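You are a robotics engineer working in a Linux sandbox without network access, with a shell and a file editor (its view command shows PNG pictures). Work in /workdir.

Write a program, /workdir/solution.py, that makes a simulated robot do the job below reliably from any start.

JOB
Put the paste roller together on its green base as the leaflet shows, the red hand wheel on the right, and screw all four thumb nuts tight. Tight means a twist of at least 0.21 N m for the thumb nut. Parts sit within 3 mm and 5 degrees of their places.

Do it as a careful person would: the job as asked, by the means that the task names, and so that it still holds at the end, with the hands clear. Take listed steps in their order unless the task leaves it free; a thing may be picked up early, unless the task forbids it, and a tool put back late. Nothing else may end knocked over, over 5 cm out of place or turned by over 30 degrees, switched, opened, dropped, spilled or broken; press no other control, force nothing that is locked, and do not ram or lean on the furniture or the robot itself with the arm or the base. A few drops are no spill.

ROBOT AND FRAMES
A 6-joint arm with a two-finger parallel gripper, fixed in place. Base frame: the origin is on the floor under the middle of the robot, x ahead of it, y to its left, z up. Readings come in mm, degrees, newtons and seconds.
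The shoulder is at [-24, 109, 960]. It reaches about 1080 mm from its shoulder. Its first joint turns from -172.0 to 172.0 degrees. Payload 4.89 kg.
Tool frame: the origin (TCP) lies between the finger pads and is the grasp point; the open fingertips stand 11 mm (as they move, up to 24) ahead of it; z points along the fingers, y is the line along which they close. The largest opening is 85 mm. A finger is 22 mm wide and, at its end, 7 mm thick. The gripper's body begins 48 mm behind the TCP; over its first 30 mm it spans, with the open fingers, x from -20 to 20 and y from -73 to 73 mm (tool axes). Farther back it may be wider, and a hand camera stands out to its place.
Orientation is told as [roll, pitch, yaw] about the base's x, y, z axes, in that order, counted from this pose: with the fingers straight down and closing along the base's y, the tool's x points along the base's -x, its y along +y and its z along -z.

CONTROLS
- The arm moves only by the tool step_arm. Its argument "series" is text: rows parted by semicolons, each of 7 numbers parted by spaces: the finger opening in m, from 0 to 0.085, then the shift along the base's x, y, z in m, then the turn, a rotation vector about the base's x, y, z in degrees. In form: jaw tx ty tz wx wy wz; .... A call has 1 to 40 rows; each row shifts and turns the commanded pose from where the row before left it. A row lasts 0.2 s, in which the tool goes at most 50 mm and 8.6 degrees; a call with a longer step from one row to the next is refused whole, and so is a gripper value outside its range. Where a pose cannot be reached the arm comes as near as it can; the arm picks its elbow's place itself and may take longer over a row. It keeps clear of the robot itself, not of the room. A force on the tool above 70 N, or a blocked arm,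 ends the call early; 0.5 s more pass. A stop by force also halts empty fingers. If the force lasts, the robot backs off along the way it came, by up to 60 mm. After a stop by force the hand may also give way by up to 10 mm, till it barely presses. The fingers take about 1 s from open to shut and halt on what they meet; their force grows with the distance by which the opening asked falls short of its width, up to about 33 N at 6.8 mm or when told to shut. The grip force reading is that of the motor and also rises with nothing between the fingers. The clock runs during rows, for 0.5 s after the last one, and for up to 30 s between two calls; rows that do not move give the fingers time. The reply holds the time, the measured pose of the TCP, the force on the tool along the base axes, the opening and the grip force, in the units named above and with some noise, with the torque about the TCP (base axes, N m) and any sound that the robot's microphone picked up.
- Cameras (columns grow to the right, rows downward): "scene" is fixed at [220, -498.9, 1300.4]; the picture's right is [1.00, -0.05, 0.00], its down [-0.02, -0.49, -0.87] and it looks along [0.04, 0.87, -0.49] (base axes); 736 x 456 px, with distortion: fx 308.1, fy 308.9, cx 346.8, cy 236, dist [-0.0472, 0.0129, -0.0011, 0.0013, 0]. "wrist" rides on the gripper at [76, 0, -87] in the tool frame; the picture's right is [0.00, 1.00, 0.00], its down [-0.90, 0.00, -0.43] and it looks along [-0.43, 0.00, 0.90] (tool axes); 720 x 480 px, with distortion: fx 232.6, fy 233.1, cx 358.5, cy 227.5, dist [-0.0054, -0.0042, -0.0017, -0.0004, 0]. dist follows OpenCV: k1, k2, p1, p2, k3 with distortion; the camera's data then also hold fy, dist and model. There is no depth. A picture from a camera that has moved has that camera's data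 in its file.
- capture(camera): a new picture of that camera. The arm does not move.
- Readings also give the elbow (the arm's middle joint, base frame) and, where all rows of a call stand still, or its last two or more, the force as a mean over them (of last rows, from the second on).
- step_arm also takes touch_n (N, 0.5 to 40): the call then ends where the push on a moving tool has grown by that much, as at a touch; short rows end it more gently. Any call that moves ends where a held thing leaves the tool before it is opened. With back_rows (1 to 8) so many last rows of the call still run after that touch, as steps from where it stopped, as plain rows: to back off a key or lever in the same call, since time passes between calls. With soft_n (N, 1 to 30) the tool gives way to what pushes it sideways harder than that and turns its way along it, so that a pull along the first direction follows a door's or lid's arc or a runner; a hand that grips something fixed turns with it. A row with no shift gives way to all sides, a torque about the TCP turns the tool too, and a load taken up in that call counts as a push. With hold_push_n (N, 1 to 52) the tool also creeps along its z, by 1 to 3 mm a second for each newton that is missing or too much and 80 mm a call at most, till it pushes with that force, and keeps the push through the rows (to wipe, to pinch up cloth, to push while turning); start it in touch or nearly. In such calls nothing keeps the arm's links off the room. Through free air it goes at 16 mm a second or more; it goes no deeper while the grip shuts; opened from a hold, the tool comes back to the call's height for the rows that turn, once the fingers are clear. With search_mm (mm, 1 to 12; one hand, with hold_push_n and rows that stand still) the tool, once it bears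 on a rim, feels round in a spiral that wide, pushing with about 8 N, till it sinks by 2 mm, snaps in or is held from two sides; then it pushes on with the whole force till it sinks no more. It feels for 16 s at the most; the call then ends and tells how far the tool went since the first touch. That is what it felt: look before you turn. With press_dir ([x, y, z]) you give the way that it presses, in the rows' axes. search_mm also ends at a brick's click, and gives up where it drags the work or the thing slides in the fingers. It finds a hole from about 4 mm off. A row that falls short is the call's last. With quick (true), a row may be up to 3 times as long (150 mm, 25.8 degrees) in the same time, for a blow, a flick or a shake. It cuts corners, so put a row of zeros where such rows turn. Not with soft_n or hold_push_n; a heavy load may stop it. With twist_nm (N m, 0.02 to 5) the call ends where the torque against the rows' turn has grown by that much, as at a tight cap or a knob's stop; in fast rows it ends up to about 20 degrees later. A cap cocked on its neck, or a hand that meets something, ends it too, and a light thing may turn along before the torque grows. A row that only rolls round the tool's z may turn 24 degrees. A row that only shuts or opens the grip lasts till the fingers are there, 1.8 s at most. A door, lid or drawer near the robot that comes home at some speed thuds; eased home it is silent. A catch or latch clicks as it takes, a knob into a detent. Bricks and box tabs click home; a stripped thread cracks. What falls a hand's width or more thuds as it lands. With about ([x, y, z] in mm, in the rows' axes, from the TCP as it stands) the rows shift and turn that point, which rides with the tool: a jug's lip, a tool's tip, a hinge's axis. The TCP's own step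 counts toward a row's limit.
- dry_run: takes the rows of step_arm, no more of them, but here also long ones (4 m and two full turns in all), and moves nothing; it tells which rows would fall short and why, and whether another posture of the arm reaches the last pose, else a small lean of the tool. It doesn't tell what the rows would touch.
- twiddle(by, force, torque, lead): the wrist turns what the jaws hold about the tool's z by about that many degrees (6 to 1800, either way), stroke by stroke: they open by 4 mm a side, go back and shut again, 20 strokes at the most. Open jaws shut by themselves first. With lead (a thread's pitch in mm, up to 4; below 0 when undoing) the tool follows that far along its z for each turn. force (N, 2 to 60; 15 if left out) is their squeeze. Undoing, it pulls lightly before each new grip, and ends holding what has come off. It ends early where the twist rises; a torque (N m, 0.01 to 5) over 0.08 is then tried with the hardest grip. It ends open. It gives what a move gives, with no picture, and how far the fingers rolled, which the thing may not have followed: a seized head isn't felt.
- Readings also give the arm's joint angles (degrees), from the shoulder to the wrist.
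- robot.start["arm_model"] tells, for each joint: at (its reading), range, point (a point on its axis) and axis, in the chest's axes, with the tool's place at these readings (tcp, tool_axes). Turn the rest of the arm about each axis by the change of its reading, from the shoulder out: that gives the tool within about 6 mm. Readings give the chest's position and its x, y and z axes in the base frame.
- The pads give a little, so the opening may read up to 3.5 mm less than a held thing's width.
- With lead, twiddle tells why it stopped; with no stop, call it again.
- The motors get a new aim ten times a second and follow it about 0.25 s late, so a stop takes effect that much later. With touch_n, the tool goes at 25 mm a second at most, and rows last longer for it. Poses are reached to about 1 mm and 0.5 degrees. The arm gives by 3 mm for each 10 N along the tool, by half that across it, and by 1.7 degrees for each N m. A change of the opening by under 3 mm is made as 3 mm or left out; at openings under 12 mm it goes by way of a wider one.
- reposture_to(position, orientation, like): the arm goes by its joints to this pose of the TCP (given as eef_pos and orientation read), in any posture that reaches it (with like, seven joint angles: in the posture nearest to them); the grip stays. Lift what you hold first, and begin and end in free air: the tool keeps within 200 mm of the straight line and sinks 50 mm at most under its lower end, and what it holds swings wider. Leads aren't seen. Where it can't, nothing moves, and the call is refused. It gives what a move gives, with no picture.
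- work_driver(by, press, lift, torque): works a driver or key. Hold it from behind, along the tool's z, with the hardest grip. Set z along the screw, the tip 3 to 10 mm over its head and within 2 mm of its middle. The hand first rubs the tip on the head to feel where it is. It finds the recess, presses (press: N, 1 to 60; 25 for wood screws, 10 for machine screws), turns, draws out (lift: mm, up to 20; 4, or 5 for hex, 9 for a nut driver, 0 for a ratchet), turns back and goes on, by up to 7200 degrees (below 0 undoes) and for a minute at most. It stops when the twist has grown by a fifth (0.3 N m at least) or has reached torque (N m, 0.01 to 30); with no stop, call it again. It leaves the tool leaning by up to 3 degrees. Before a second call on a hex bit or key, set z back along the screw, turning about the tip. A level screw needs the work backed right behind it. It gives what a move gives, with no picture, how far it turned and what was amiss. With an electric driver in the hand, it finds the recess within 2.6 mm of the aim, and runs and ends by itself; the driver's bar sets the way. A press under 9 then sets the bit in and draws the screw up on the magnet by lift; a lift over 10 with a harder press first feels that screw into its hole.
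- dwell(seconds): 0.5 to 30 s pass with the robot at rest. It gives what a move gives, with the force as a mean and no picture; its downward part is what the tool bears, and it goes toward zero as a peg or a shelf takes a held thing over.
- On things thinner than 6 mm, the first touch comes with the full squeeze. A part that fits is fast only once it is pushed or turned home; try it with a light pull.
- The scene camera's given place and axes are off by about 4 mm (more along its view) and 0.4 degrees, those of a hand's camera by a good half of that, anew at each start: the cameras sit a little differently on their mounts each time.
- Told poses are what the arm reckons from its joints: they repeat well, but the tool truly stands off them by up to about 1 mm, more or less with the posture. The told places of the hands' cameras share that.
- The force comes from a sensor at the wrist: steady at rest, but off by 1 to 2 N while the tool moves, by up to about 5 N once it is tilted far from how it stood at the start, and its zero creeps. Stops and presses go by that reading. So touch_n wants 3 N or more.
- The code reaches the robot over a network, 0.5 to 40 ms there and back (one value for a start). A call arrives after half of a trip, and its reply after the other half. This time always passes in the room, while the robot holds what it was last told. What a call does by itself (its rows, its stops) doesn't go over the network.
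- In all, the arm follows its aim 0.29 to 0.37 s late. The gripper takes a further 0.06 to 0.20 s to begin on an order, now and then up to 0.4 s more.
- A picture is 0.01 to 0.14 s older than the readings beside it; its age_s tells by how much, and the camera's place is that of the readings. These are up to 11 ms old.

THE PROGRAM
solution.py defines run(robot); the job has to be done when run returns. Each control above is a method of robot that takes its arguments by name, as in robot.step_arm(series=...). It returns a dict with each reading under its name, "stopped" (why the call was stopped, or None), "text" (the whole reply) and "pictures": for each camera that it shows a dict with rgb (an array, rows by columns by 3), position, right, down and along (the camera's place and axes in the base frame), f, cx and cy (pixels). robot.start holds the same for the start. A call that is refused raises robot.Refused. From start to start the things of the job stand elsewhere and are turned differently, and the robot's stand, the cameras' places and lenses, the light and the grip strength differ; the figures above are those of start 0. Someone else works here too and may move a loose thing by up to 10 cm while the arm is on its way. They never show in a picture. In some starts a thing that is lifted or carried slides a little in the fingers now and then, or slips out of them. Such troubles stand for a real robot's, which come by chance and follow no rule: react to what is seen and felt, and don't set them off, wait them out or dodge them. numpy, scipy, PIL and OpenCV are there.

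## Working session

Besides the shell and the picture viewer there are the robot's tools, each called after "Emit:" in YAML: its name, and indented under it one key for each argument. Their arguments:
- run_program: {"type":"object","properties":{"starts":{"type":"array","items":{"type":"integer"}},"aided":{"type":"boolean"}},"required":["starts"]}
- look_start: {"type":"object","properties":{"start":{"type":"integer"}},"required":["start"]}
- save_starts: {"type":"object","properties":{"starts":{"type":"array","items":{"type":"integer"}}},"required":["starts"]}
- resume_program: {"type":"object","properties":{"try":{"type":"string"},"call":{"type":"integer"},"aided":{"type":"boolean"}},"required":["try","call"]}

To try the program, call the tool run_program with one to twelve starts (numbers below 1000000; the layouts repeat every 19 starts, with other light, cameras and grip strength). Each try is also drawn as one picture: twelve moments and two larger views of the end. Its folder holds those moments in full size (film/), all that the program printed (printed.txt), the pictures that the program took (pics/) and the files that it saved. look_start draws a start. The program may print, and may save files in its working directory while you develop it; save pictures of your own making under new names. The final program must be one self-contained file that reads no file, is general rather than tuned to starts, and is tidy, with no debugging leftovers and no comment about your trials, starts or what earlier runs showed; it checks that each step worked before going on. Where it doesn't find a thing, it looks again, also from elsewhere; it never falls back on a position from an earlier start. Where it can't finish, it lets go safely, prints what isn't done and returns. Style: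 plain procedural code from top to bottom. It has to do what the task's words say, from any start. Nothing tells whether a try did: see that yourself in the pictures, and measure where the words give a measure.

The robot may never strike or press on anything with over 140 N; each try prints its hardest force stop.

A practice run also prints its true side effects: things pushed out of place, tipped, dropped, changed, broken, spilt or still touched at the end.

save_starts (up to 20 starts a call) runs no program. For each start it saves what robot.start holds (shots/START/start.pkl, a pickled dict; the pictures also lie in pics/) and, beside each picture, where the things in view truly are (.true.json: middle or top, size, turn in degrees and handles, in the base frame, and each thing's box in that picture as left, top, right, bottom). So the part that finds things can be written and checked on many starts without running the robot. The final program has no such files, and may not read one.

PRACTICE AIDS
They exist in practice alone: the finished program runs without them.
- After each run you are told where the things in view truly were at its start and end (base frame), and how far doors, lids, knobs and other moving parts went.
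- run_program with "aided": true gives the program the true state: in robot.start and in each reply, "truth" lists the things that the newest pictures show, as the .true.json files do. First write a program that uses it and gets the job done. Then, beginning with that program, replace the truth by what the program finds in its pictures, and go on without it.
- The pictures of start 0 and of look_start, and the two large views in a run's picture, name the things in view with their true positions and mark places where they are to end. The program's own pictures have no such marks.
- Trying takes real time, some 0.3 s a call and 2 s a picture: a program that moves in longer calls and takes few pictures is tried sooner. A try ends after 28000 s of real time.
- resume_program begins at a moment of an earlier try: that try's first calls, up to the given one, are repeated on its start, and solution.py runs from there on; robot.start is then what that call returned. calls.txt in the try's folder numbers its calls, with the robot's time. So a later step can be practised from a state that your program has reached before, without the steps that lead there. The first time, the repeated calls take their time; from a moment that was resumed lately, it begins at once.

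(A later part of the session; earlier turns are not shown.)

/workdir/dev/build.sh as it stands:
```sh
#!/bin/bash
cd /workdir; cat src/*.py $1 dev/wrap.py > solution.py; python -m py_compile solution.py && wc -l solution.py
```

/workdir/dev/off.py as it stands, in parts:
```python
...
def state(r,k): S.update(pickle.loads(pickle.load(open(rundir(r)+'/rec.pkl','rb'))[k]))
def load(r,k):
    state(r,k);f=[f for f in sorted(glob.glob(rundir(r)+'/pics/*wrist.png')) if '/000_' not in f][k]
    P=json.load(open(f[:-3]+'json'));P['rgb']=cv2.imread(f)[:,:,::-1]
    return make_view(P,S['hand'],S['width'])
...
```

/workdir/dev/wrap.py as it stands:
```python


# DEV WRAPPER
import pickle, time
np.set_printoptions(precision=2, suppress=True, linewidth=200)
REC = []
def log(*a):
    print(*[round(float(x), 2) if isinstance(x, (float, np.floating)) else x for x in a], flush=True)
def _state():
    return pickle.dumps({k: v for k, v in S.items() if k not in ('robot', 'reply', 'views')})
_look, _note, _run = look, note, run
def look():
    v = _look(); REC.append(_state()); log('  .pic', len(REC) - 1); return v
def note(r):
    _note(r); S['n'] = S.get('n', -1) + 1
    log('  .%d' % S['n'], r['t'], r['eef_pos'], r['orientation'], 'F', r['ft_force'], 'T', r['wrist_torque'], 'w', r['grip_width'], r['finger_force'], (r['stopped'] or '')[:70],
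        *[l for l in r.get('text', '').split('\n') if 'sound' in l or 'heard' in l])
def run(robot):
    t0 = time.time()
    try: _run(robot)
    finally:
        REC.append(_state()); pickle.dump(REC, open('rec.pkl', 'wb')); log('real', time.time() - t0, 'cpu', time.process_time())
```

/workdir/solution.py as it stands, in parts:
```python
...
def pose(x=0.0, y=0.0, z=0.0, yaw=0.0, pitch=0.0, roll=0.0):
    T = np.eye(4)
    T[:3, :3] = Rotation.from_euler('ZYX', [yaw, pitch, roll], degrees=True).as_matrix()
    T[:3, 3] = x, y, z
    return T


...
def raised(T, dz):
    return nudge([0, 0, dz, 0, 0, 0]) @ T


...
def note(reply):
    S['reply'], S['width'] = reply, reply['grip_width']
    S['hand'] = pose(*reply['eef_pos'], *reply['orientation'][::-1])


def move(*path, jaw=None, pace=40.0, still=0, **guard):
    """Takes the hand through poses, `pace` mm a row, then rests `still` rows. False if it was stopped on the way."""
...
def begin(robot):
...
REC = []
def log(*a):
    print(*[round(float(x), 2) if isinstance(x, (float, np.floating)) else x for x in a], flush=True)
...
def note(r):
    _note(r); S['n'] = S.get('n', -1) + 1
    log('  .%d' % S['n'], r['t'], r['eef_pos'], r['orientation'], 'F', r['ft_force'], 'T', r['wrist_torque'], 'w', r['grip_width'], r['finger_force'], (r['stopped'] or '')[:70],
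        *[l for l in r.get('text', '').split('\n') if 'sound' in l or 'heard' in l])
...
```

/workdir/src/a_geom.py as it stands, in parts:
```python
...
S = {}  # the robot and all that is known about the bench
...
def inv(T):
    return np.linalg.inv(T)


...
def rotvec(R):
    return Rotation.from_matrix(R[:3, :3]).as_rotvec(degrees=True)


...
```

Emit:
run_program:
  starts: [7,3]

```text
start 7: the program ran to its end; ended at 87 s after 33 calls; force stops 0; side effects: glr trough is still touched; picture: runs/011_start7/film.png
truly, at the start (base frame, mm): paste roller base middle [831.0, 28.0, 804.0], turned -96.0 degrees; side cheek middle [865.0, -132.0, 781.0], turned -89.0 degrees; bearing block middle [831.0, 257.0, 753.0], turned 117.0 degrees; bridge middle [745.0, -193.0, 746.0], turned 158.0 degrees; side cheek middle [856.0, -210.0, 781.0], turned -73.0 degrees; bearing block middle [676.0, -18.0, 753.0], turned -73.0 degrees; bridge middle [626.0, -184.0, 746.0], turned -63.0 degrees; paste trough middle [684.0, 121.0, 754.0], turned -96.0 degrees; feed plate middle [760.0, -304.0, 753.0], turned 8.0 degrees; paste drum middle [687.0, 355.0, 772.0], turned 4.0 degrees; rubber roller middle [684.0, 279.0, 772.0], turned 4.0 degrees; scraper middle [687.0, 225.0, 762.0], turned 4.0 degrees; thumb nut middle [605.0, 165.0, 747.0], turned -123.0 degrees; thumb nut middle [588.0, 108.0, 747.0], turned 64.0 degrees; thumb nut middle [604.0, -111.0, 747.0], turned -17.0 degrees; thumb nut middle [657.0, -83.0, 747.0], turned -96.0 degrees
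truly, at the end (base frame, mm): paste roller base middle [831.0, 28.0, 804.0], turned -96.0 degrees; side cheek middle [865.0, -132.0, 781.0], turned -89.0 degrees; bearing block middle [831.0, 257.0, 753.0], turned 117.0 degrees; bridge middle [745.0, -193.0, 746.0], turned 158.0 degrees; side cheek middle [856.0, -210.0, 781.0], turned -73.0 degrees; bearing block middle [676.0, -18.0, 753.0], turned -73.0 degrees; bridge middle [626.0, -184.0, 746.0], turned -63.0 degrees; paste trough middle [845.0, 27.0, 775.0], turned -96.0 degrees; feed plate middle [760.0, -304.0, 753.0], turned 8.0 degrees; paste drum middle [687.0, 355.0, 772.0], turned 4.0 degrees; rubber roller middle [684.0, 279.0, 772.0], turned 4.0 degrees; scraper middle [687.0, 225.0, 762.0], turned 4.0 degrees; thumb nut middle [605.0, 165.0, 747.0], turned -123.0 degrees; thumb nut middle [588.0, 108.0, 747.0], turned 64.0 degrees; thumb nut middle [604.0, -111.0, 747.0], turned -17.0 degrees; thumb nut middle [657.0, -83.0, 747.0], turned -96.0 degrees
 -0.9, -0.3] T [0.12, -0.03, 0.0] w 85.3 0.2 
  .pic 0
  .2 13.7 [834.4, 58.2, 924.3] [0.2, 0.0, 84.2] F [-0.3, -0.7, -0.1] T [0.08, -0.05, 0.0] w 85.3 0.1 
  .pic 1
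  .3 17.9 [866.1, 24.3, 933.9] [0.0, 14.9, -5.7] F [-0.4, -0.7, 0.4] T [0.11, -0.07, -0.01] w 85.3 0.0 
  .pic 2
  .4 20.1 [831.5, 28.3, 924.2] [0.1, -20.2, -5.6] F [-1.3, 0.1, -1.0] T [-0.01, -0.2, -0.01] w 85.3 0.1 
  .pic 3
  .5 24.2 [828.5, -1.3, 923.9] [0.0, -0.2, -95.7] F [-0.5, 0.1, -0.6] T [-0.02, -0.06, 0.0] w 85.3 0.1 
  .pic 4
  .6 28.1 [853.8, -172.4, 979.1] [0.2, 0.0, -0.2] F [-0.2, 0.7, -0.9] T [-0.12, -0.01, 0.01] w 85.3 0.1 
  .pic 5
  .7 30.4 [843.9, -353.1, 979.1] [0.2, 0.0, -0.2] F [-0.9, -0.1, -0.7] T [0.01, -0.12, -0.02] w 85.3 0.1 
  .pic 6
  .8 32.8 [674.3, -272.6, 979.1] [0.2, 0.0, -0.2] F [0.2, -0.5, -0.4] T [0.07, 0.01, -0.01] w 85.3 0.1 
  .pic 7
  .9 35.6 [653.8, 27.2, 979.2] [0.0, 0.0, 0.2] F [-0.5, -0.6, -0.9] T [0.08, -0.08, -0.01] w 85.3 0.1 
  .pic 8
  .10 38.4 [673.6, 286.9, 979.7] [0.0, 0.0, 0.2] F [-0.4, -0.4, -1.1] T [0.04, -0.08, 0.0] w 85.3 0.1 
  .pic 9
  .11 40.6 [844.4, 286.5, 978.9] [0.0, 0.0, 0.2] F [-0.6, 0.3, -0.3] T [-0.07, -0.09, -0.01] w 85.3 0.0 
  .pic 10
STEP trough 1.75 [ 0.    0.   27.27] [ 0. -0.  0.]
  .12 74.7 [684.6, 121.6, 815.4] [0.0, 0.0, 84.1] F [-0.6, -0.4, 0.1] T [0.03, -0.08, 0.01] w 70.5 0.1 
  .pic 11
refit trough [ 0.1   0.74 -0.37] [-0.    0.    0.03] 0.83 248
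  .13 77.6 [684.7, 122.8, 765.5] [0.0, 0.0, 84.1] F [0.6, -0.3, 0.0] T [0.04, 0.09, 0.01] w 70.5 0.0 
  .14 79.9 [684.6, 122.8, 765.6] [0.0, 0.0, 84.1] F [0.4, -0.1, -0.1] T [-0.01, 0.06, 0.0] w 58.0 24.8 
grip 58.0
  .pic 12
held trough [-0.76  0.03  1.4 ] [-0.    0.03  0.03] 0.68 184
held trough [-0.09  0.01  0.3 ] [0.   0.01 0.  ] 0.73 184
  .15 81.4 [684.7, 122.5, 919.4] [0.0, 0.0, 84.1] F [0.0, -0.6, -1.4] T [0.08, -0.01, -0.01] w 58.0 24.6 
  .16 84.4 [844.5, 28.0, 796.9] [0.0, 0.0, 84.1] F [-0.2, 0.2, -0.5] T [-0.02, -0.03, 0.0] w 58.0 25.0 
  .pic 13
held trough [-0.12  0.01  0.36] [ 0.  -0.1  0. ] 0.74 184
assembly [-0.13  0.16  1.32] [-0.   -0.    0.01] 0.8 183
  .17 86.0 [844.7, 27.9, 790.6] [0.0, 0.0, 84.1] F [-0.8, 0.2, -0.7] T [-0.02, -0.12, 0.02] w 58.0 24.1 
off [ 0.5  -1.32  9.7 ] [-0.    0.03 -0.11]
  .18 87.4 [845.1, 27.9, 786.6] [-0.1, 0.0, 84.1] F [0.2, 0.4, -0.3] T [-0.1, -0.04, 0.03] w 58.0 24.7 stopped in row 4: the force on the tool changed by as much as was aske
down -2 [1.76 0.36 5.7 ] [-0.1   0.03 -0.11]
  .pic 14
FAILED
real 102.44 cpu 47.4

start 3: the program ran to its end; ended at 88 s after 33 calls; force stops 0; side effects: glr trough is still touched; picture: runs/011_start3/film.png
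truly, at the start (base frame, mm): paste roller base middle [784.0, 141.0, 804.0], turned -91.0 degrees; side cheek middle [726.0, -253.0, 781.0], turned 82.0 degrees; bearing block middle [726.0, -45.0, 753.0], turned -84.0 degrees; bridge middle [637.0, -35.0, 746.0], turned 121.0 degrees; side cheek middle [876.0, -117.0, 781.0], turned -91.0 degrees; bearing block middle [804.0, -33.0, 753.0], turned 57.0 degrees; bridge middle [580.0, -101.0, 746.0], turned -90.0 degrees; paste trough middle [629.0, 194.0, 754.0], turned -104.0 degrees; feed plate middle [724.0, -177.0, 753.0], turned -1.0 degrees; paste drum middle [675.0, 442.0, 772.0], turned 11.0 degrees; rubber roller middle [681.0, 366.0, 772.0], turned 11.0 degrees; scraper middle [691.0, 313.0, 762.0], turned 11.0 degrees; thumb nut middle [535.0, 280.0, 747.0], turned -121.0 degrees; thumb nut middle [538.0, 196.0, 747.0], turned 105.0 degrees; thumb nut middle [543.0, 137.0, 747.0], turned -62.0 degrees; thumb nut middle [575.0, 54.0, 747.0], turned -73.0 degrees
truly, at the end (base frame, mm): paste roller base middle [784.0, 141.0, 804.0], turned -91.0 degrees; side cheek middle [726.0, -253.0, 781.0], turned 82.0 degrees; bearing block middle [726.0, -45.0, 753.0], turned -84.0 degrees; bridge middle [637.0, -35.0, 746.0], turned 121.0 degrees; side cheek middle [876.0, -117.0, 781.0], turned -91.0 degrees; bearing block middle [804.0, -33.0, 753.0], turned 57.0 degrees; bridge middle [580.0, -101.0, 746.0], turned -90.0 degrees; paste trough middle [798.0, 140.0, 775.0], turned -91.0 degrees; feed plate middle [724.0, -177.0, 753.0], turned -1.0 degrees; paste drum middle [675.0, 442.0, 772.0], turned 11.0 degrees; rubber roller middle [681.0, 366.0, 772.0], turned 11.0 degrees; scraper middle [691.0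, 313.0, 762.0], turned 11.0 degrees; thumb nut middle [535.0, 280.0, 747.0], turned -121.0 degrees; thumb nut middle [538.0, 196.0, 747.0], turned 105.0 degrees; thumb nut middle [543.0, 137.0, 747.0], turned -62.0 degrees; thumb nut middle [575.0, 54.0, 747.0], turned -73.0 degrees
.1, 0.0, -0.4] T [-0.02, -0.01, 0.0] w 85.3 0.0 
  .pic 0
  .2 13.4 [786.1, 172.0, 930.6] [0.0, 0.2, 89.2] F [-0.3, -0.2, 0.4] T [0.02, -0.05, 0.01] w 85.3 0.0 
  .pic 1
  .3 17.6 [821.5, 140.9, 940.4] [0.2, 15.0, -0.6] F [-0.7, 0.0, -0.6] T [-0.01, -0.05, 0.03] w 85.3 0.2 
  .pic 2
  .4 20.0 [786.5, 141.3, 930.3] [0.1, -20.0, -0.6] F [1.1, 0.8, 0.2] T [-0.09, 0.15, -0.07] w 85.3 0.0 
  .pic 3
  .5 24.1 [786.8, 112.1, 930.4] [-0.2, -0.2, -90.8] F [0.3, 0.3, -0.3] T [-0.06, 0.05, -0.01] w 85.3 0.0 
  .pic 4
  .6 28.1 [806.5, -58.8, 980.2] [0.0, -0.1, 0.1] F [-0.2, 0.2, -0.2] T [-0.04, -0.01, -0.01] w 85.3 0.1 
  .pic 5
  .7 30.5 [796.7, -238.7, 979.5] [0.0, -0.1, 0.1] F [-0.2, 0.3, -0.6] T [-0.05, -0.02, 0.0] w 85.3 0.1 
  .pic 6
  .8 32.8 [627.5, -158.6, 979.7] [0.0, -0.1, 0.1] F [0.4, -0.5, 0.2] T [0.08, 0.05, 0.01] w 85.3 0.0 
  .pic 7
  .9 35.8 [606.5, 141.6, 979.5] [0.0, -0.1, 0.1] F [-0.2, -0.4, 0.1] T [0.05, -0.05, 0.0] w 85.3 0.0 
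  .pic 8
  .10 38.6 [627.0, 401.2, 979.8] [0.0, -0.1, 0.1] F [0.0, -0.2, 0.1] T [0.03, 0.0, -0.01] w 85.3 0.1 
  .pic 9
  .11 40.9 [796.9, 401.3, 979.3] [-0.1, -0.1, 0.1] F [-0.5, 0.2, -0.1] T [-0.03, -0.07, 0.0] w 85.3 0.0 
  .pic 10
STEP trough 1.7 [ 0.    0.   27.27] [ 0. -0.  0.]
  .12 74.9 [629.1, 193.9, 816.7] [-0.2, 0.1, 76.2] F [0.1, -0.3, 0.4] T [0.03, 0.03, 0.01] w 70.5 0.0 
  .pic 11
refit trough [ 0.69  0.33 -0.2 ] [-0.    0.   -0.05] 0.83 248
  .13 77.8 [630.3, 195.1, 766.9] [-0.2, 0.1, 76.2] F [0.0, 0.0, 0.0] T [0.0, 0.0, 0.01] w 70.5 0.0 
  .14 80.0 [630.3, 195.1, 767.0] [-0.2, 0.1, 76.2] F [0.1, -0.1, 0.5] T [0.02, 0.01, 0.0] w 58.1 26.8 
grip 58.1
  .pic 12
held trough [-0.46  0.08  0.44] [-0.   -0.19  0.12] 0.54 209
held trough [-0.69  0.    0.3 ] [ 0.   -0.73  0.  ] 0.62 205
  .15 81.5 [630.0, 195.0, 920.0] [-0.2, 0.1, 76.2] F [-0.5, -0.3, -0.9] T [0.04, -0.06, -0.01] w 58.1 27.1 
  .16 84.6 [797.2, 142.0, 798.8] [0.1, 0.2, 89.3] F [-0.3, -0.3, -0.4] T [0.04, -0.03, 0.01] w 58.1 26.5 
  .pic 13
held trough [-0.54 -0.01  0.42] [-0.   -0.69  0.01] 0.66 205
assembly [0.14 0.28 1.33] [-0.   -0.   -0.04] 0.83 183
  .17 86.2 [797.1, 142.2, 792.0] [0.1, 0.2, 89.3] F [0.4, 0.0, -0.3] T [-0.01, 0.06, 0.01] w 58.1 26.3 
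off [ 0.74 -0.84  9.89] [0.1  0.01 0.06]
  .18 87.7 [797.7, 142.2, 787.8] [-0.3, 0.1, 89.4] F [0.1, -0.2, 0.7] T [0.04, -0.01, 0.0] w 58.1 26.9 stopped in row 4: the force on the tool changed by as much as was aske
down -2 [1.45 0.76 5.69] [-0.3  -0.09  0.16]
  .pic 14
FAILED
real 107.25 cpu 46.89
```

```bash
cd /workdir/dev; python - <<'E'
from off import *
for r in ('011_7','011_3'):
    for k in range(14):
        state(r,k);print(k,S['hand'][:3,3]-S['aim'][:3,3],rotvec(S['hand']@inv(S['aim'])),end=' | ' if k%2==0 else '\n')
E
ls ../runs; grep -h "raw\|move" ../runs/007*/printed.txt | cut -c1-110 | head -70
```

```text
0 [ 0.4  0.3 -0.1] [-0.1  0.   0. ] | 1 [ 0.02  0.34 -0.72] [ 0.02  0.2  -0.07]
2 [-0.11 -0.22 -1.12] [-0.01 -0.1   0.03] | 3 [ 0.11  0.29 -0.82] [ 0.07 -0.21  0.16]
4 [ 0.1   0.54 -1.12] [-0.2   0.02  0.03] | 5 [ 0.46  0.98 -0.73] [ 0.2 -0.  -0.2]
6 [ 0.56  0.28 -0.73] [ 0.2 -0.  -0.2] | 7 [ 0.96  0.78 -0.73] [ 0.2 -0.  -0.2]
8 [ 0.46  0.58 -0.63] [0.  0.  0.2] | 9 [ 0.26  0.28 -0.13] [0.  0.  0.2]
10 [ 1.06 -0.12 -0.93] [0.  0.  0.2] | 11 [ 1.14  0.37 -1.56] [-0.    0.   -0.12]
12 [ 1.04  0.84 -0.99] [ 0.    0.   -0.15] | 13 [ 1.03  0.62 -0.69] [-0.03  0.   -0.11]
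0 [ 0.2 -0.6  0.1] [0. 0. 0.] | 1 [-0.25  0.55  0.07] [-0.2   0.    0.02]
2 [ 0.58 -0.05 -0.13] [ 0.19 -0.    0.17] | 3 [ 0.58 -0.15 -0.23] [ 0.09 -0.    0.25]
4 [ 1.31  0.64 -0.13] [-0.2   0.2   0.02] | 5 [0.48 0.49 0.19] [ 0.  -0.1  0.1]
6 [ 0.68  0.59 -0.51] [ 0.  -0.1  0.1] | 7 [ 1.48  0.69 -0.31] [ 0.  -0.1  0.1]
8 [ 0.48  0.89 -0.51] [ 0.  -0.1  0.1] | 9 [ 0.98  0.49 -0.21] [ 0.  -0.1  0.1]
10 [ 0.88  0.59 -0.71] [-0.1 -0.1  0.1] | 11 [ 1.16  0.37 -0.41] [-0.14 -0.17  0.08]
12 [1.67 1.25 0.09] [-0.14 -0.17  0.13] | 13 [1.09 0.85 0.02] [-0.01  0.1   0.02]
003_start1
004_start0
005_start7
006_start7
007_start8
008_start0
008_start10
008_start11
008_start12
008_start14
008_start15
008_start17
008_start18
008_start2
008_start5
008_start6
008_start9
009_start7
010_start7
011_start3
011_start7
move [ 330  500 1190] [0. 0. 0.] -> [330.4, 499.9, 1190.4] [-0.1, 0.1, 0.1] F[0.0, 0.1, 0.1] T[-0.01, -0.01, 0
move [ 330  500 1190] [0. 0. 0.] -> [330.2, 500.1, 1189.5] [-0.1, 0.2, 0.1] F[-0.5, 0.4, 0.2] T[-0.05, -0.09, 
move [ 330  500 1190] [0. 0. 0.] -> [330.2, 500.1, 1190.5] [-0.1, -0.3, -0.2] F[-0.3, 0.1, -0.1] T[0.01, -0.05
move [ 330  500 1190] [0. 0. 0.] -> [329.5, 500.0, 1189.6] [-0.1, 0.2, -0.2] F[0.0, -0.2, 0.1] T[0.04, -0.02, 
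move [ 330  500 1190] [0. 0. 0.] -> [330.3, 499.7, 1190.4] [0.4, 0.1, 0.3] F[0.0, 0.0, 0.1] T[0.02, -0.01, -0.
move [ 330  500 1190] [ 0.  0. 90.] -> [330.3, 499.6, 1190.2] [0.0, -0.2, 89.8] F[-0.3, -0.5, 0.2] T[0.08, -0.
```

```bash
cd /workdir; cat > dev/x1.py <<'E'


def run(robot):
    begin(robot)
    rng = np.random.default_rng(0); out = {}
    def go(H, **k):
        S['aim'] = S['hand']; a = S['hand']; move(H, **k)
        return np.r_[S['hand'][:3, 3] - H[:3, 3], rotvec(S['hand'] @ inv(H)), a[:3, 3] - H[:3, 3], rotvec(a @ inv(H))]
    for name, d, k in (('d4 p5', 4, dict(pace=5, still=2)), ('d12 p40', 12, dict(pace=40, still=2)), ('d12 p3', 12, dict(pace=3, still=2)), ('d12 p3 touch', 12, dict(pace=3, touch_n=7)), ('d12 p3 nostill', 12, dict(pace=3)), ('d40 p5 touch', 40, dict(pace=5, touch_n=7)), ('d4 p1', 4, dict(pace=1, still=2))):
        for n in range(6):
            H = pose(800 + rng.normal() * 10, 30 + rng.normal() * 10, 1050, 84 + rng.normal() * 5)
            out.setdefault('far', []).append(go(H, still=3))
            for j in (1, 2, 3):
                out.setdefault(name + ' %d' % j, []).append(go(raised(H, -d * j), **k))
    pickle.dump(out, open('out.pkl', 'wb'))
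E
dev/build.sh dev/x1.py; sed -i "s/^def log(\*a):/def log(*a):\n    return/" solution.py
```

```text
785 solution.py
```

Emit:
run_program:
  starts: [7]
  aided: true

```text
start 7: the program ran to its end; ended at 283 s after 168 calls; force stops 0; side effects: none; picture: runs/012_start7/film.png
truly, at the start (base frame, mm): paste roller base middle [831.0, 28.0, 804.0], turned -96.0 degrees; side cheek middle [865.0, -132.0, 781.0], turned -89.0 degrees; bearing block middle [831.0, 257.0, 753.0], turned 117.0 degrees; bridge middle [745.0, -193.0, 746.0], turned 158.0 degrees; side cheek middle [856.0, -210.0, 781.0], turned -73.0 degrees; bearing block middle [676.0, -18.0, 753.0], turned -73.0 degrees; bridge middle [626.0, -184.0, 746.0], turned -63.0 degrees; paste trough middle [684.0, 121.0, 754.0], turned -96.0 degrees; feed plate middle [760.0, -304.0, 753.0], turned 8.0 degrees; paste drum middle [687.0, 355.0, 772.0], turned 4.0 degrees; rubber roller middle [684.0, 279.0, 772.0], turned 4.0 degrees; scraper middle [687.0, 225.0, 762.0], turned 4.0 degrees; thumb nut middle [605.0, 165.0, 747.0], turned -123.0 degrees; thumb nut middle [588.0, 108.0, 747.0], turned 64.0 degrees; thumb nut middle [604.0, -111.0, 747.0], turned -17.0 degrees; thumb nut middle [657.0, -83.0, 747.0], turned -96.0 degrees
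truly, at the end (base frame, mm): paste roller base middle [831.0, 28.0, 804.0], turned -96.0 degrees; side cheek middle [865.0, -132.0, 781.0], turned -89.0 degrees; bearing block middle [831.0, 257.0, 753.0], turned 117.0 degrees; bridge middle [745.0, -193.0, 746.0], turned 158.0 degrees; side cheek middle [856.0, -210.0, 781.0], turned -73.0 degrees; bearing block middle [676.0, -18.0, 753.0], turned -73.0 degrees; bridge middle [626.0, -184.0, 746.0], turned -63.0 degrees; paste trough middle [684.0, 121.0, 754.0], turned -96.0 degrees; feed plate middle [760.0, -304.0, 753.0], turned 8.0 degrees; paste drum middle [687.0, 355.0, 772.0], turned 4.0 degrees; rubber roller middle [684.0, 279.0, 772.0], turned 4.0 degrees; scraper middle [687.0, 225.0, 762.0], turned 4.0 degrees; thumb nut middle [605.0, 165.0, 747.0], turned -123.0 degrees; thumb nut middle [588.0, 108.0, 747.0], turned 64.0 degrees; thumb nut middle [604.0, -111.0, 747.0], turned -17.0 degrees; thumb nut middle [657.0, -83.0, 747.0], turned -96.0 degrees
```

```bash
cd /workdir/dev; python - <<'E'
from off import *
o=pickle.load(open(sorted(glob.glob('../runs/*/out.pkl'))[-1],'rb'))
for k,v in o.items(): v=np.array(v);print('%-18s'%k,v[:,:6].mean(0),np.sqrt((v[:,:6]**2).mean(0)))
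print(np.array(o['d4 p5 1']+o['d4 p5 2']));print(np.array(o['d12 p3 touch 2']))
E
```

```text
far                [-0.23  0.05 -0.12 -0.01  0.01 -0.01] [0.56 0.43 0.44 0.18 0.17 0.21]
d4 p5 1            [-0.09  0.05  0.18  0.09 -0.13  0.07] [0.29 0.26 0.29 0.19 0.2  0.13]
d4 p5 2            [-0.04  0.15  0.13  0.03  0.03  0.09] [0.34 0.24 0.35 0.16 0.2  0.15]
d4 p5 3            [-0.09 -0.05  0.07 -0.2  -0.01 -0.08] [0.48 0.37 0.49 0.29 0.16 0.28]
d12 p40 1          [-0.1  -0.1   0.22  0.05 -0.    0.05] [0.21 0.44 0.35 0.17 0.1  0.17]
d12 p40 2          [-0.05 -0.15 -0.2   0.04  0.01 -0.03] [0.38 0.28 0.33 0.26 0.24 0.12]
d12 p40 3          [-0.02 -0.22  0.15  0.05 -0.01  0.05] [0.29 0.27 0.25 0.19 0.16 0.17]
d12 p3 1           [ 0.41 -0.14  0.   -0.02 -0.05  0.  ] [0.64 0.3  0.45 0.11 0.13 0.22]
d12 p3 2           [-0.22 -0.05  0.2  -0.02 -0.02  0.05] [0.38 0.35 0.48 0.07 0.11 0.12]
d12 p3 3           [ 0.06  0.03 -0.22  0.08  0.1   0.05] [0.39 0.34 0.29 0.13 0.17 0.12]
d12 p3 touch 1     [ 0.02 -0.05 -0.23 -0.03 -0.04 -0.12] [0.43 0.51 0.49 0.25 0.18 0.23]
d12 p3 touch 2     [ 0.27 -0.09  0.17  0.05  0.17  0.11] [0.48 0.52 0.35 0.16 0.24 0.14]
d12 p3 touch 3     [ 0.16  0.25 -0.02 -0.01 -0.18  0.03] [0.46 0.48 0.42 0.05 0.23 0.12]
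d12 p3 nostill 1   [ 0.56 -0.12  0.22 -0.01  0.    0.03] [0.71 0.42 0.57 0.23 0.14 0.13]
d12 p3 nostill 2   [ 0.12  0.36  0.08  0.01 -0.08 -0.12] [0.37 0.62 0.35 0.2  0.2  0.2 ]
d12 p3 nostill 3   [-0.21 -0.22 -0.07  0.04  0.03  0.03] [0.53 0.5  0.28 0.24 0.13 0.17]
d40 p5 touch 1     [ 0.1   0.13 -0.25  0.04  0.05 -0.05] [0.37 0.32 0.32 0.17 0.13 0.22]
d40 p5 touch 2     [-0.07 -0.07 -0.22  0.12 -0.07 -0.05] [0.29 0.26 0.51 0.22 0.13 0.11]
d40 p5 touch 3     [ 0.13  0.21  0.22 -0.07  0.01  0.12] [0.28 0.37 0.43 0.14 0.28 0.19]
d4 p1 1            [ 0.02  0.01  0.02 -0.08  0.06  0.06] [0.37 0.13 0.54 0.15 0.1  0.29]
d4 p1 2            [-0.22  0.11  0.1  -0.16  0.07 -0.09] [0.53 0.3  0.45 0.18 0.14 0.24]
d4 p1 3            [ 0.2  -0.14  0.02  0.08 -0.02 -0.09] [0.39 0.29 0.45 0.16 0.16 0.17]
[[ 0.04  0.02  0.3   0.08 -0.4   0.1  -0.76  0.52  2.9   0.01  0.3   0.1 ]
 [ 0.15 -0.34 -0.3   0.19 -0.11  0.09  0.65 -0.04  3.9   0.19 -0.11  0.09]
 [ 0.26 -0.07  0.3   0.18 -0.13  0.12 -0.64  0.53  4.3   0.18 -0.13 -0.38]
 [-0.55 -0.07  0.3   0.19 -0.12  0.09  0.15 -0.37  3.3  -0.18  0.22  0.19]
 [-0.15  0.29  0.3   0.17 -0.14 -0.17  0.55 -0.51  3.8   0.11  0.49 -0.17]
 [-0.28  0.44  0.2  -0.28  0.14  0.18  0.62 -0.56  3.3   0.17 -0.23 -0.32]
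 [-0.06 -0.18  0.2   0.01  0.3   0.1   0.04  0.02  4.3   0.08 -0.4   0.1 ]
 [-0.35  0.26  0.6  -0.19  0.21  0.09  0.15 -0.34  3.7   0.19 -0.11  0.09]
 [ 0.26 -0.07  0.4  -0.18  0.13  0.22  0.26 -0.07  4.3   0.18 -0.13  0.12]
 [ 0.55  0.33  0.1   0.19 -0.12  0.09 -0.55 -0.07  4.3   0.19 -0.12  0.09]
 [-0.25  0.29 -0.4   0.17 -0.14 -0.17 -0.15  0.29  4.3   0.17 -0.14 -0.17]
 [-0.38  0.24 -0.1   0.17 -0.22  0.18 -0.28  0.44  4.2  -0.28  0.14  0.18]]
[[ 0.18 -0.45  0.    0.22  0.29  0.05  0.58  0.35 11.9  -0.11 -0.09  0.05]
 [-0.36  1.04  0.7  -0.1   0.02  0.11  0.64 -1.06 11.4   0.15  0.28 -0.29]
 [-0.04 -0.3   0.3   0.   -0.1   0.1  -0.24 -0.1  12.    0.   -0.1   0.1 ]
 [ 0.76 -0.39 -0.1  -0.06  0.31  0.09 -0.44  0.51 11.2   0.3  -0.04 -0.41]
 [ 0.47 -0.3   0.3  -0.08  0.4   0.03 -0.03 -0.2  11.6  -0.01 -0.3   0.03]
 [ 0.64 -0.12 -0.2   0.3   0.09  0.28 -0.36  0.18 12.5  -0.5   0.02 -0.22]]
```

```bash
cd /workdir; head -c 900 runs/011_start3/calls.txt; cat > dev/x1.py <<'E'


def run(robot):
    begin(robot)
    rng = np.random.default_rng(0); out = []
    move(pose(750, 30, 1080, 84), still=3)
    def raw(name, rows):
        a = S['hand']
        note(robot.step_arm(series='; '.join('0.085 %.6f %.6f %.6f %.4f %.4f %.4f' % (*(np.array(w[:3]) / 1000), *w[3:]) for w in list(rows) + [[0] * 6] * 2)))
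        out.append((name, np.array(rows, float), np.r_[S['hand'][:3, 3] - a[:3, 3], rotvec(S['hand'] @ inv(a))]))
    for k in range(10): raw('tiny', [[0.2, -0.13, 0.3, 0, 0, 0.1]])
    for k in range(8): raw('tinyz', [[0.2, -0.13, 4 * (-1) ** k, 0.07, 0, 0.1]])
    for k in range(4): raw('many', [[0.04, 1.04 * (-1) ** k + 0.3, 3.33 * (-1) ** k, 0, 0, 0.02]] * 30)
    for k in range(14): raw('one', [np.r_[rng.uniform(1.5, 4, 3), rng.uniform(0.8, 2, 3)] * (-1) ** k])
    for k in range(14): raw('long', [np.r_[rng.uniform(0, 12, 3), 0, 0, rng.uniform(0, 4)] * (-1) ** (k + 1)] * 12)
    pickle.dump(out, open('out.pkl', 'wb'))
E
dev/build.sh dev/x1.py; sed -i "s/^def log(\*a):/def log(*a):\n    return/" solution.py
```

```text
1 2.3 s step_arm
2 2.4 s capture
3 13.4 s step_arm
4 13.4 s capture
5 17.6 s step_arm
6 17.6 s capture
7 20.0 s step_arm
8 20.0 s capture
9 24.1 s step_arm
10 24.2 s capture
11 28.1 s step_arm
12 28.1 s capture
13 30.5 s step_arm
14 30.5 s capture
15 32.8 s step_arm
16 32.9 s capture
17 35.8 s step_arm
18 35.8 s capture
19 38.6 s step_arm
20 38.6 s capture
21 40.9 s step_arm
22 41.0 s capture
23 74.9 s step_arm
24 74.9 s capture
25 77.8 s step_arm
26 80.0 s step_arm
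27 80.0 s capture
28 81.5 s step_arm
29 84.6 s step_arm
30 84.7 s capture
31 86.2 s step_arm
32 87.7 s step_arm
33 87.7 s capture
786 solution.py
```

Emit:
run_program:
  starts: [7]
  aided: true

```text
start 7: the program ran to its end; ended at 120 s after 51 calls; force stops 0; side effects: none; picture: runs/013_start7/film.png
truly, at the start (base frame, mm): paste roller base middle [831.0, 28.0, 804.0], turned -96.0 degrees; side cheek middle [865.0, -132.0, 781.0], turned -89.0 degrees; bearing block middle [831.0, 257.0, 753.0], turned 117.0 degrees; bridge middle [745.0, -193.0, 746.0], turned 158.0 degrees; side cheek middle [856.0, -210.0, 781.0], turned -73.0 degrees; bearing block middle [676.0, -18.0, 753.0], turned -73.0 degrees; bridge middle [626.0, -184.0, 746.0], turned -63.0 degrees; paste trough middle [684.0, 121.0, 754.0], turned -96.0 degrees; feed plate middle [760.0, -304.0, 753.0], turned 8.0 degrees; paste drum middle [687.0, 355.0, 772.0], turned 4.0 degrees; rubber roller middle [684.0, 279.0, 772.0], turned 4.0 degrees; scraper middle [687.0, 225.0, 762.0], turned 4.0 degrees; thumb nut middle [605.0, 165.0, 747.0], turned -123.0 degrees; thumb nut middle [588.0, 108.0, 747.0], turned 64.0 degrees; thumb nut middle [604.0, -111.0, 747.0], turned -17.0 degrees; thumb nut middle [657.0, -83.0, 747.0], turned -96.0 degrees
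truly, at the end (base frame, mm): paste roller base middle [831.0, 28.0, 804.0], turned -96.0 degrees; side cheek middle [865.0, -132.0, 781.0], turned -89.0 degrees; bearing block middle [831.0, 257.0, 753.0], turned 117.0 degrees; bridge middle [745.0, -193.0, 746.0], turned 158.0 degrees; side cheek middle [856.0, -210.0, 781.0], turned -73.0 degrees; bearing block middle [676.0, -18.0, 753.0], turned -73.0 degrees; bridge middle [626.0, -184.0, 746.0], turned -63.0 degrees; paste trough middle [684.0, 121.0, 754.0], turned -96.0 degrees; feed plate middle [760.0, -304.0, 753.0], turned 8.0 degrees; paste drum middle [687.0, 355.0, 772.0], turned 4.0 degrees; rubber roller middle [684.0, 279.0, 772.0], turned 4.0 degrees; scraper middle [687.0, 225.0, 762.0], turned 4.0 degrees; thumb nut middle [605.0, 165.0, 747.0], turned -123.0 degrees; thumb nut middle [588.0, 108.0, 747.0], turned 64.0 degrees; thumb nut middle [604.0, -111.0, 747.0], turned -17.0 degrees; thumb nut middle [657.0, -83.0, 747.0], turned -96.0 degrees
```

```bash
cd /workdir/dev; python - <<'E'
from off import *
o=pickle.load(open(sorted(glob.glob('../runs/*/out.pkl'))[-1],'rb'));c=0
for n,r,g in o: c=c+g-r.sum(0);print(n,r[0],len(r),'err',(g-r.sum(0)).round(1),'cum',c.round(1))
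E
```

```text
tiny [ 0.2  -0.13  0.3   0.    0.    0.1 ] 1 err [ 0.6 -0.5 -0.3 -0.  -0.   0.4] cum [ 0.6 -0.5 -0.3 -0.  -0.   0.4]
tiny [ 0.2  -0.13  0.3   0.    0.    0.1 ] 1 err [-0.2  0.1 -0.3 -0.   0.  -0.1] cum [ 0.4 -0.3 -0.6 -0.  -0.   0.3]
tiny [ 0.2  -0.13  0.3   0.    0.    0.1 ] 1 err [-0.3 -0.1  1.  -0.   0.  -0.1] cum [ 0.1 -0.4  0.4 -0.  -0.   0.2]
tiny [ 0.2  -0.13  0.3   0.    0.    0.1 ] 1 err [-0.2  0.1 -0.3 -0.   0.  -0.1] cum [-0.1 -0.3  0.1 -0.   0.   0.1]
tiny [ 0.2  -0.13  0.3   0.    0.    0.1 ] 1 err [ 0.5 -0.2 -0.5 -0.   0.  -0.1] cum [ 0.4 -0.5 -0.4 -0.   0.   0. ]
tiny [ 0.2  -0.13  0.3   0.    0.    0.1 ] 1 err [-0.  -0.1  0.7  0.   0.   0.4] cum [ 0.4 -0.5  0.3  0.   0.   0.4]
tiny [ 0.2  -0.13  0.3   0.    0.    0.1 ] 1 err [-0.2  0.1 -0.4  0.  -0.  -0.1] cum [ 0.2 -0.4 -0.1  0.   0.   0.3]
tiny [ 0.2  -0.13  0.3   0.    0.    0.1 ] 1 err [-0.2  0.1 -0.3  0.  -0.  -0.1] cum [ 0.  -0.3 -0.4  0.   0.   0.2]
tiny [ 0.2  -0.13  0.3   0.    0.    0.1 ] 1 err [ 1.1  0.1 -0.2  0.  -0.  -0.1] cum [ 1.1 -0.1 -0.6  0.  -0.   0.1]
tiny [ 0.2  -0.13  0.3   0.    0.    0.1 ] 1 err [-0.7  0.   0.4  0.  -0.  -0.1] cum [ 0.4 -0.1 -0.2  0.  -0.   0. ]
tinyz [ 0.2  -0.13  4.    0.07  0.    0.1 ] 1 err [ 0.2  0.3  0.2 -0.1 -0.   0.4] cum [ 0.6  0.2  0.  -0.1 -0.   0.4]
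tinyz [ 0.2  -0.13 -4.    0.07  0.    0.1 ] 1 err [-0.5  0.1 -0.2 -0.1 -0.  -0.1] cum [ 0.1  0.4 -0.2 -0.1 -0.   0.3]
tinyz [ 0.2  -0.13  4.    0.07  0.    0.1 ] 1 err [ 0.4 -0.3  0.  -0.1 -0.  -0.1] cum [ 0.5  0.1 -0.2 -0.2 -0.   0.2]
tinyz [ 0.2  -0.13 -4.    0.07  0.    0.1 ] 1 err [-0.2  0.3  0.3 -0.1 -0.  -0.1] cum [ 0.3  0.4  0.1 -0.3 -0.   0.1]
tinyz [ 0.2  -0.13  4.    0.07  0.    0.1 ] 1 err [ 0.   0.  -0.1 -0.1 -0.  -0.1] cum [ 0.3  0.5  0.  -0.4 -0.  -0. ]
tinyz [ 0.2  -0.13 -4.    0.07  0.    0.1 ] 1 err [ 0.3 -0.3 -0.4  0.2 -0.1  0.3] cum [ 0.6  0.2 -0.4 -0.1 -0.1  0.3]
tinyz [ 0.2  -0.13  4.    0.07  0.    0.1 ] 1 err [-0.4 -0.1  0.3 -0.1  0.  -0.1] cum [ 0.2  0.1 -0.1 -0.2 -0.1  0.2]
tinyz [ 0.2  -0.13 -4.    0.07  0.    0.1 ] 1 err [ 0.   0.1 -0.3 -0.1  0.  -0.1] cum [ 0.2  0.2 -0.4 -0.3 -0.1  0.1]
many [0.04 1.34 3.33 0.   0.   0.02] 30 err [-0.6 -0.8 -1.1 -0.  -0.1 -0.1] cum [-0.4 -0.6 -1.5 -0.3 -0.2 -0. ]
many [ 0.04 -0.74 -3.33  0.    0.    0.02] 30 err [-1.7  1.2  1.4  0.   0.1  0.4] cum [-2.1  0.6 -0.1 -0.3 -0.1  0.4]
many [0.04 1.34 3.33 0.   0.   0.02] 30 err [-1.3 -1.7 -1.1 -0.  -0.  -0.1] cum [-3.4 -1.1 -1.2 -0.3 -0.1  0.3]
many [ 0.04 -0.74 -3.33  0.    0.    0.02] 30 err [-0.8  1.   1.4  0.  -0.  -0.1] cum [-4.2 -0.1  0.2 -0.3 -0.1  0.2]
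one [3.09 2.17 1.6  0.82 1.78 1.9 ] 1 err [-0.5  0.3 -0.6  0.1  0.2  0.2] cum [-4.7  0.3 -0.4 -0.2  0.1  0.4]
one [-3.02 -3.32 -2.86 -1.92 -1.78 -0.8 ] 1 err [ 0.2  0.1  0.4  0.3 -0.2 -0.2] cum [-4.5  0.4 -0.   0.2 -0.1  0.2]
one [3.64 1.58 3.32 1.01 1.84 1.45] 1 err [-0.4 -0.1 -0.2 -0.1  0.2  0.2] cum [-4.9  0.3 -0.3  0.   0.   0.4]
one [-2.25 -2.56 -1.57 -0.95 -1.6  -1.58] 1 err [ 0.3 -0.3 -0.3 -0.  -0.4 -0. ] cum [-4.6 -0.  -0.6 -0.  -0.4  0.3]
one [3.04 2.46 3.99 1.98 1.62 1.58] 1 err [ 0.1  0.3  0.5 -0.2  0.1 -0.1] cum [-4.5  0.3 -0.1 -0.2 -0.3  0.3]
one [-3.22 -2.47 -1.84 -1.67 -1.43 -1.17] 1 err [ 0.3 -0.1 -0.4 -0.   0.2  0.2] cum [-4.2  0.2 -0.5 -0.2 -0.1  0.4]
one [2.71 3.72 3.84 1.23 1.49 1.19] 1 err [-0.   0.4  0.1  0.2  0.1 -0.2] cum [-4.2  0.6 -0.4 -0.1  0.1  0.3]
one [-2.99 -2.34 -2.48 -1.87 -1.07 -1.55] 1 err [-0.6  0.   0.4  0.1 -0.2  0. ] cum [-4.8  0.6 -0.   0.  -0.2  0.3]
one [1.71 3.58 3.47 1.09 1.85 0.87] 1 err [ 0.6  0.1 -0.1 -0.2  0.1  0.1] cum [-4.2  0.7 -0.1 -0.2 -0.   0.4]
one [-2.34 -1.88 -2.63 -1.76 -1.08 -0.86] 1 err [-0.2 -0.1 -0.1  0.2 -0.2 -0.1] cum [-4.4  0.6 -0.1 -0.  -0.2  0.3]
one [2.51 2.   1.73 1.5  1.16 1.61] 1 err [-0.1 -0.1 -0.1 -0.1 -0.2 -0. ] cum [-4.5  0.5 -0.3 -0.1 -0.4  0.3]
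one [-2.   -3.86 -2.41 -0.93 -1.55 -1.91] 1 err [-0.   0.2  0.  -0.1  0.4  0. ] cum [-4.5  0.6 -0.3 -0.2 -0.   0.3]
one [2.6  3.89 2.75 1.31 1.54 1.99] 1 err [ 0.1  0.3 -0.  -0.   0.1  0.1] cum [-4.4  1.  -0.3 -0.2  0.   0.4]
one [-3.87 -2.65 -3.39 -1.4  -1.44 -1.74] 1 err [-0.2 -0.7  0.2  0.1 -0.1 -0.2] cum [-4.6  0.2 -0.1 -0.1 -0.   0.2]
long [-4.98 -8.81 -8.53 -0.   -0.   -3.73] 12 err [0.2 0.5 0.1 0.1 0.1 0.3] cum [-4.4  0.7 -0.   0.   0.   0.5]
long [ 1.38  8.75 11.13  0.    0.    3.87] 12 err [-0.2 -0.9  0.2 -0.2 -0.2 -0.5] cum [-4.6 -0.2  0.1 -0.1 -0.1  0. ]
long [ -0.18 -10.36 -11.77  -0.    -0.    -3.83] 12 err [ 0.1  0.2 -0.4  0.2  0.2  0. ] cum [-4.4 -0.  -0.3  0.   0.   0.1]
long [ 1.79 11.67 10.68  0.    0.    3.29] 12 err [ 0.1 -0.4 -0.1 -0.4 -0.1  0. ] cum [-4.4 -0.4 -0.3 -0.3 -0.   0.1]
long [-5.76 -2.79 -9.62 -0.   -0.   -3.69] 12 err [-1.   0.4  0.4  0.3  0.1  0.4] cum [-5.4 -0.   0.  -0.1  0.   0.5]
long [3.19 6.47 5.31 0.   0.   3.72] 12 err [ 0.6  0.5 -0.1 -0.3 -0.1 -0.2] cum [-4.8  0.5 -0.  -0.3 -0.   0.4]
long [-0.49 -8.78 -7.37 -0.   -0.   -0.11] 12 err [-0.3 -0.9 -0.6  0.2  0.1 -0.1] cum [-5.  -0.4 -0.6 -0.1  0.   0.2]
long [8.63 0.19 9.1  0.   0.   2.05] 12 err [-0.4  0.1  0.2 -0.2  0.1 -0.1] cum [-5.4 -0.3 -0.5 -0.3  0.1  0.1]
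long [-11.15  -0.79 -10.1   -0.    -0.    -0.27] 12 err [ 0.3  0.   0.1  0.3 -0.1  0.3] cum [-5.1 -0.3 -0.3  0.   0.   0.4]
long [ 4.13  5.16 11.59  0.    0.    2.25] 12 err [-0.7  0.7 -0.3 -0.1  0.  -0.1] cum [-5.8  0.4 -0.6 -0.1  0.   0.3]
long [ -3.11  -2.9  -10.66  -0.    -0.    -0.9 ] 12 err [ 0.7 -0.2 -0.2 -0.1  0.1 -0.1] cum [-5.1  0.2 -0.9 -0.2  0.1  0.3]
long [1.49 3.46 7.03 0.   0.   2.22] 12 err [-0.   0.1 -0.1  0.1  0.1  0.1] cum [-5.2  0.3 -1.  -0.   0.3  0.4]
long [-9.72 -6.73 -3.46 -0.   -0.   -1.65] 12 err [ 0.1  1.3 -0.6  0.  -0.4  0. ] cum [-5.1  1.6 -1.5 -0.  -0.2  0.4]
long [ 9.82  7.52 11.51  0.    0.    1.48] 12 err [-0.2 -0.1 -0.4 -0.2  0.3 -0.1] cum [-5.3  1.5 -1.9 -0.2  0.1  0.2]
```

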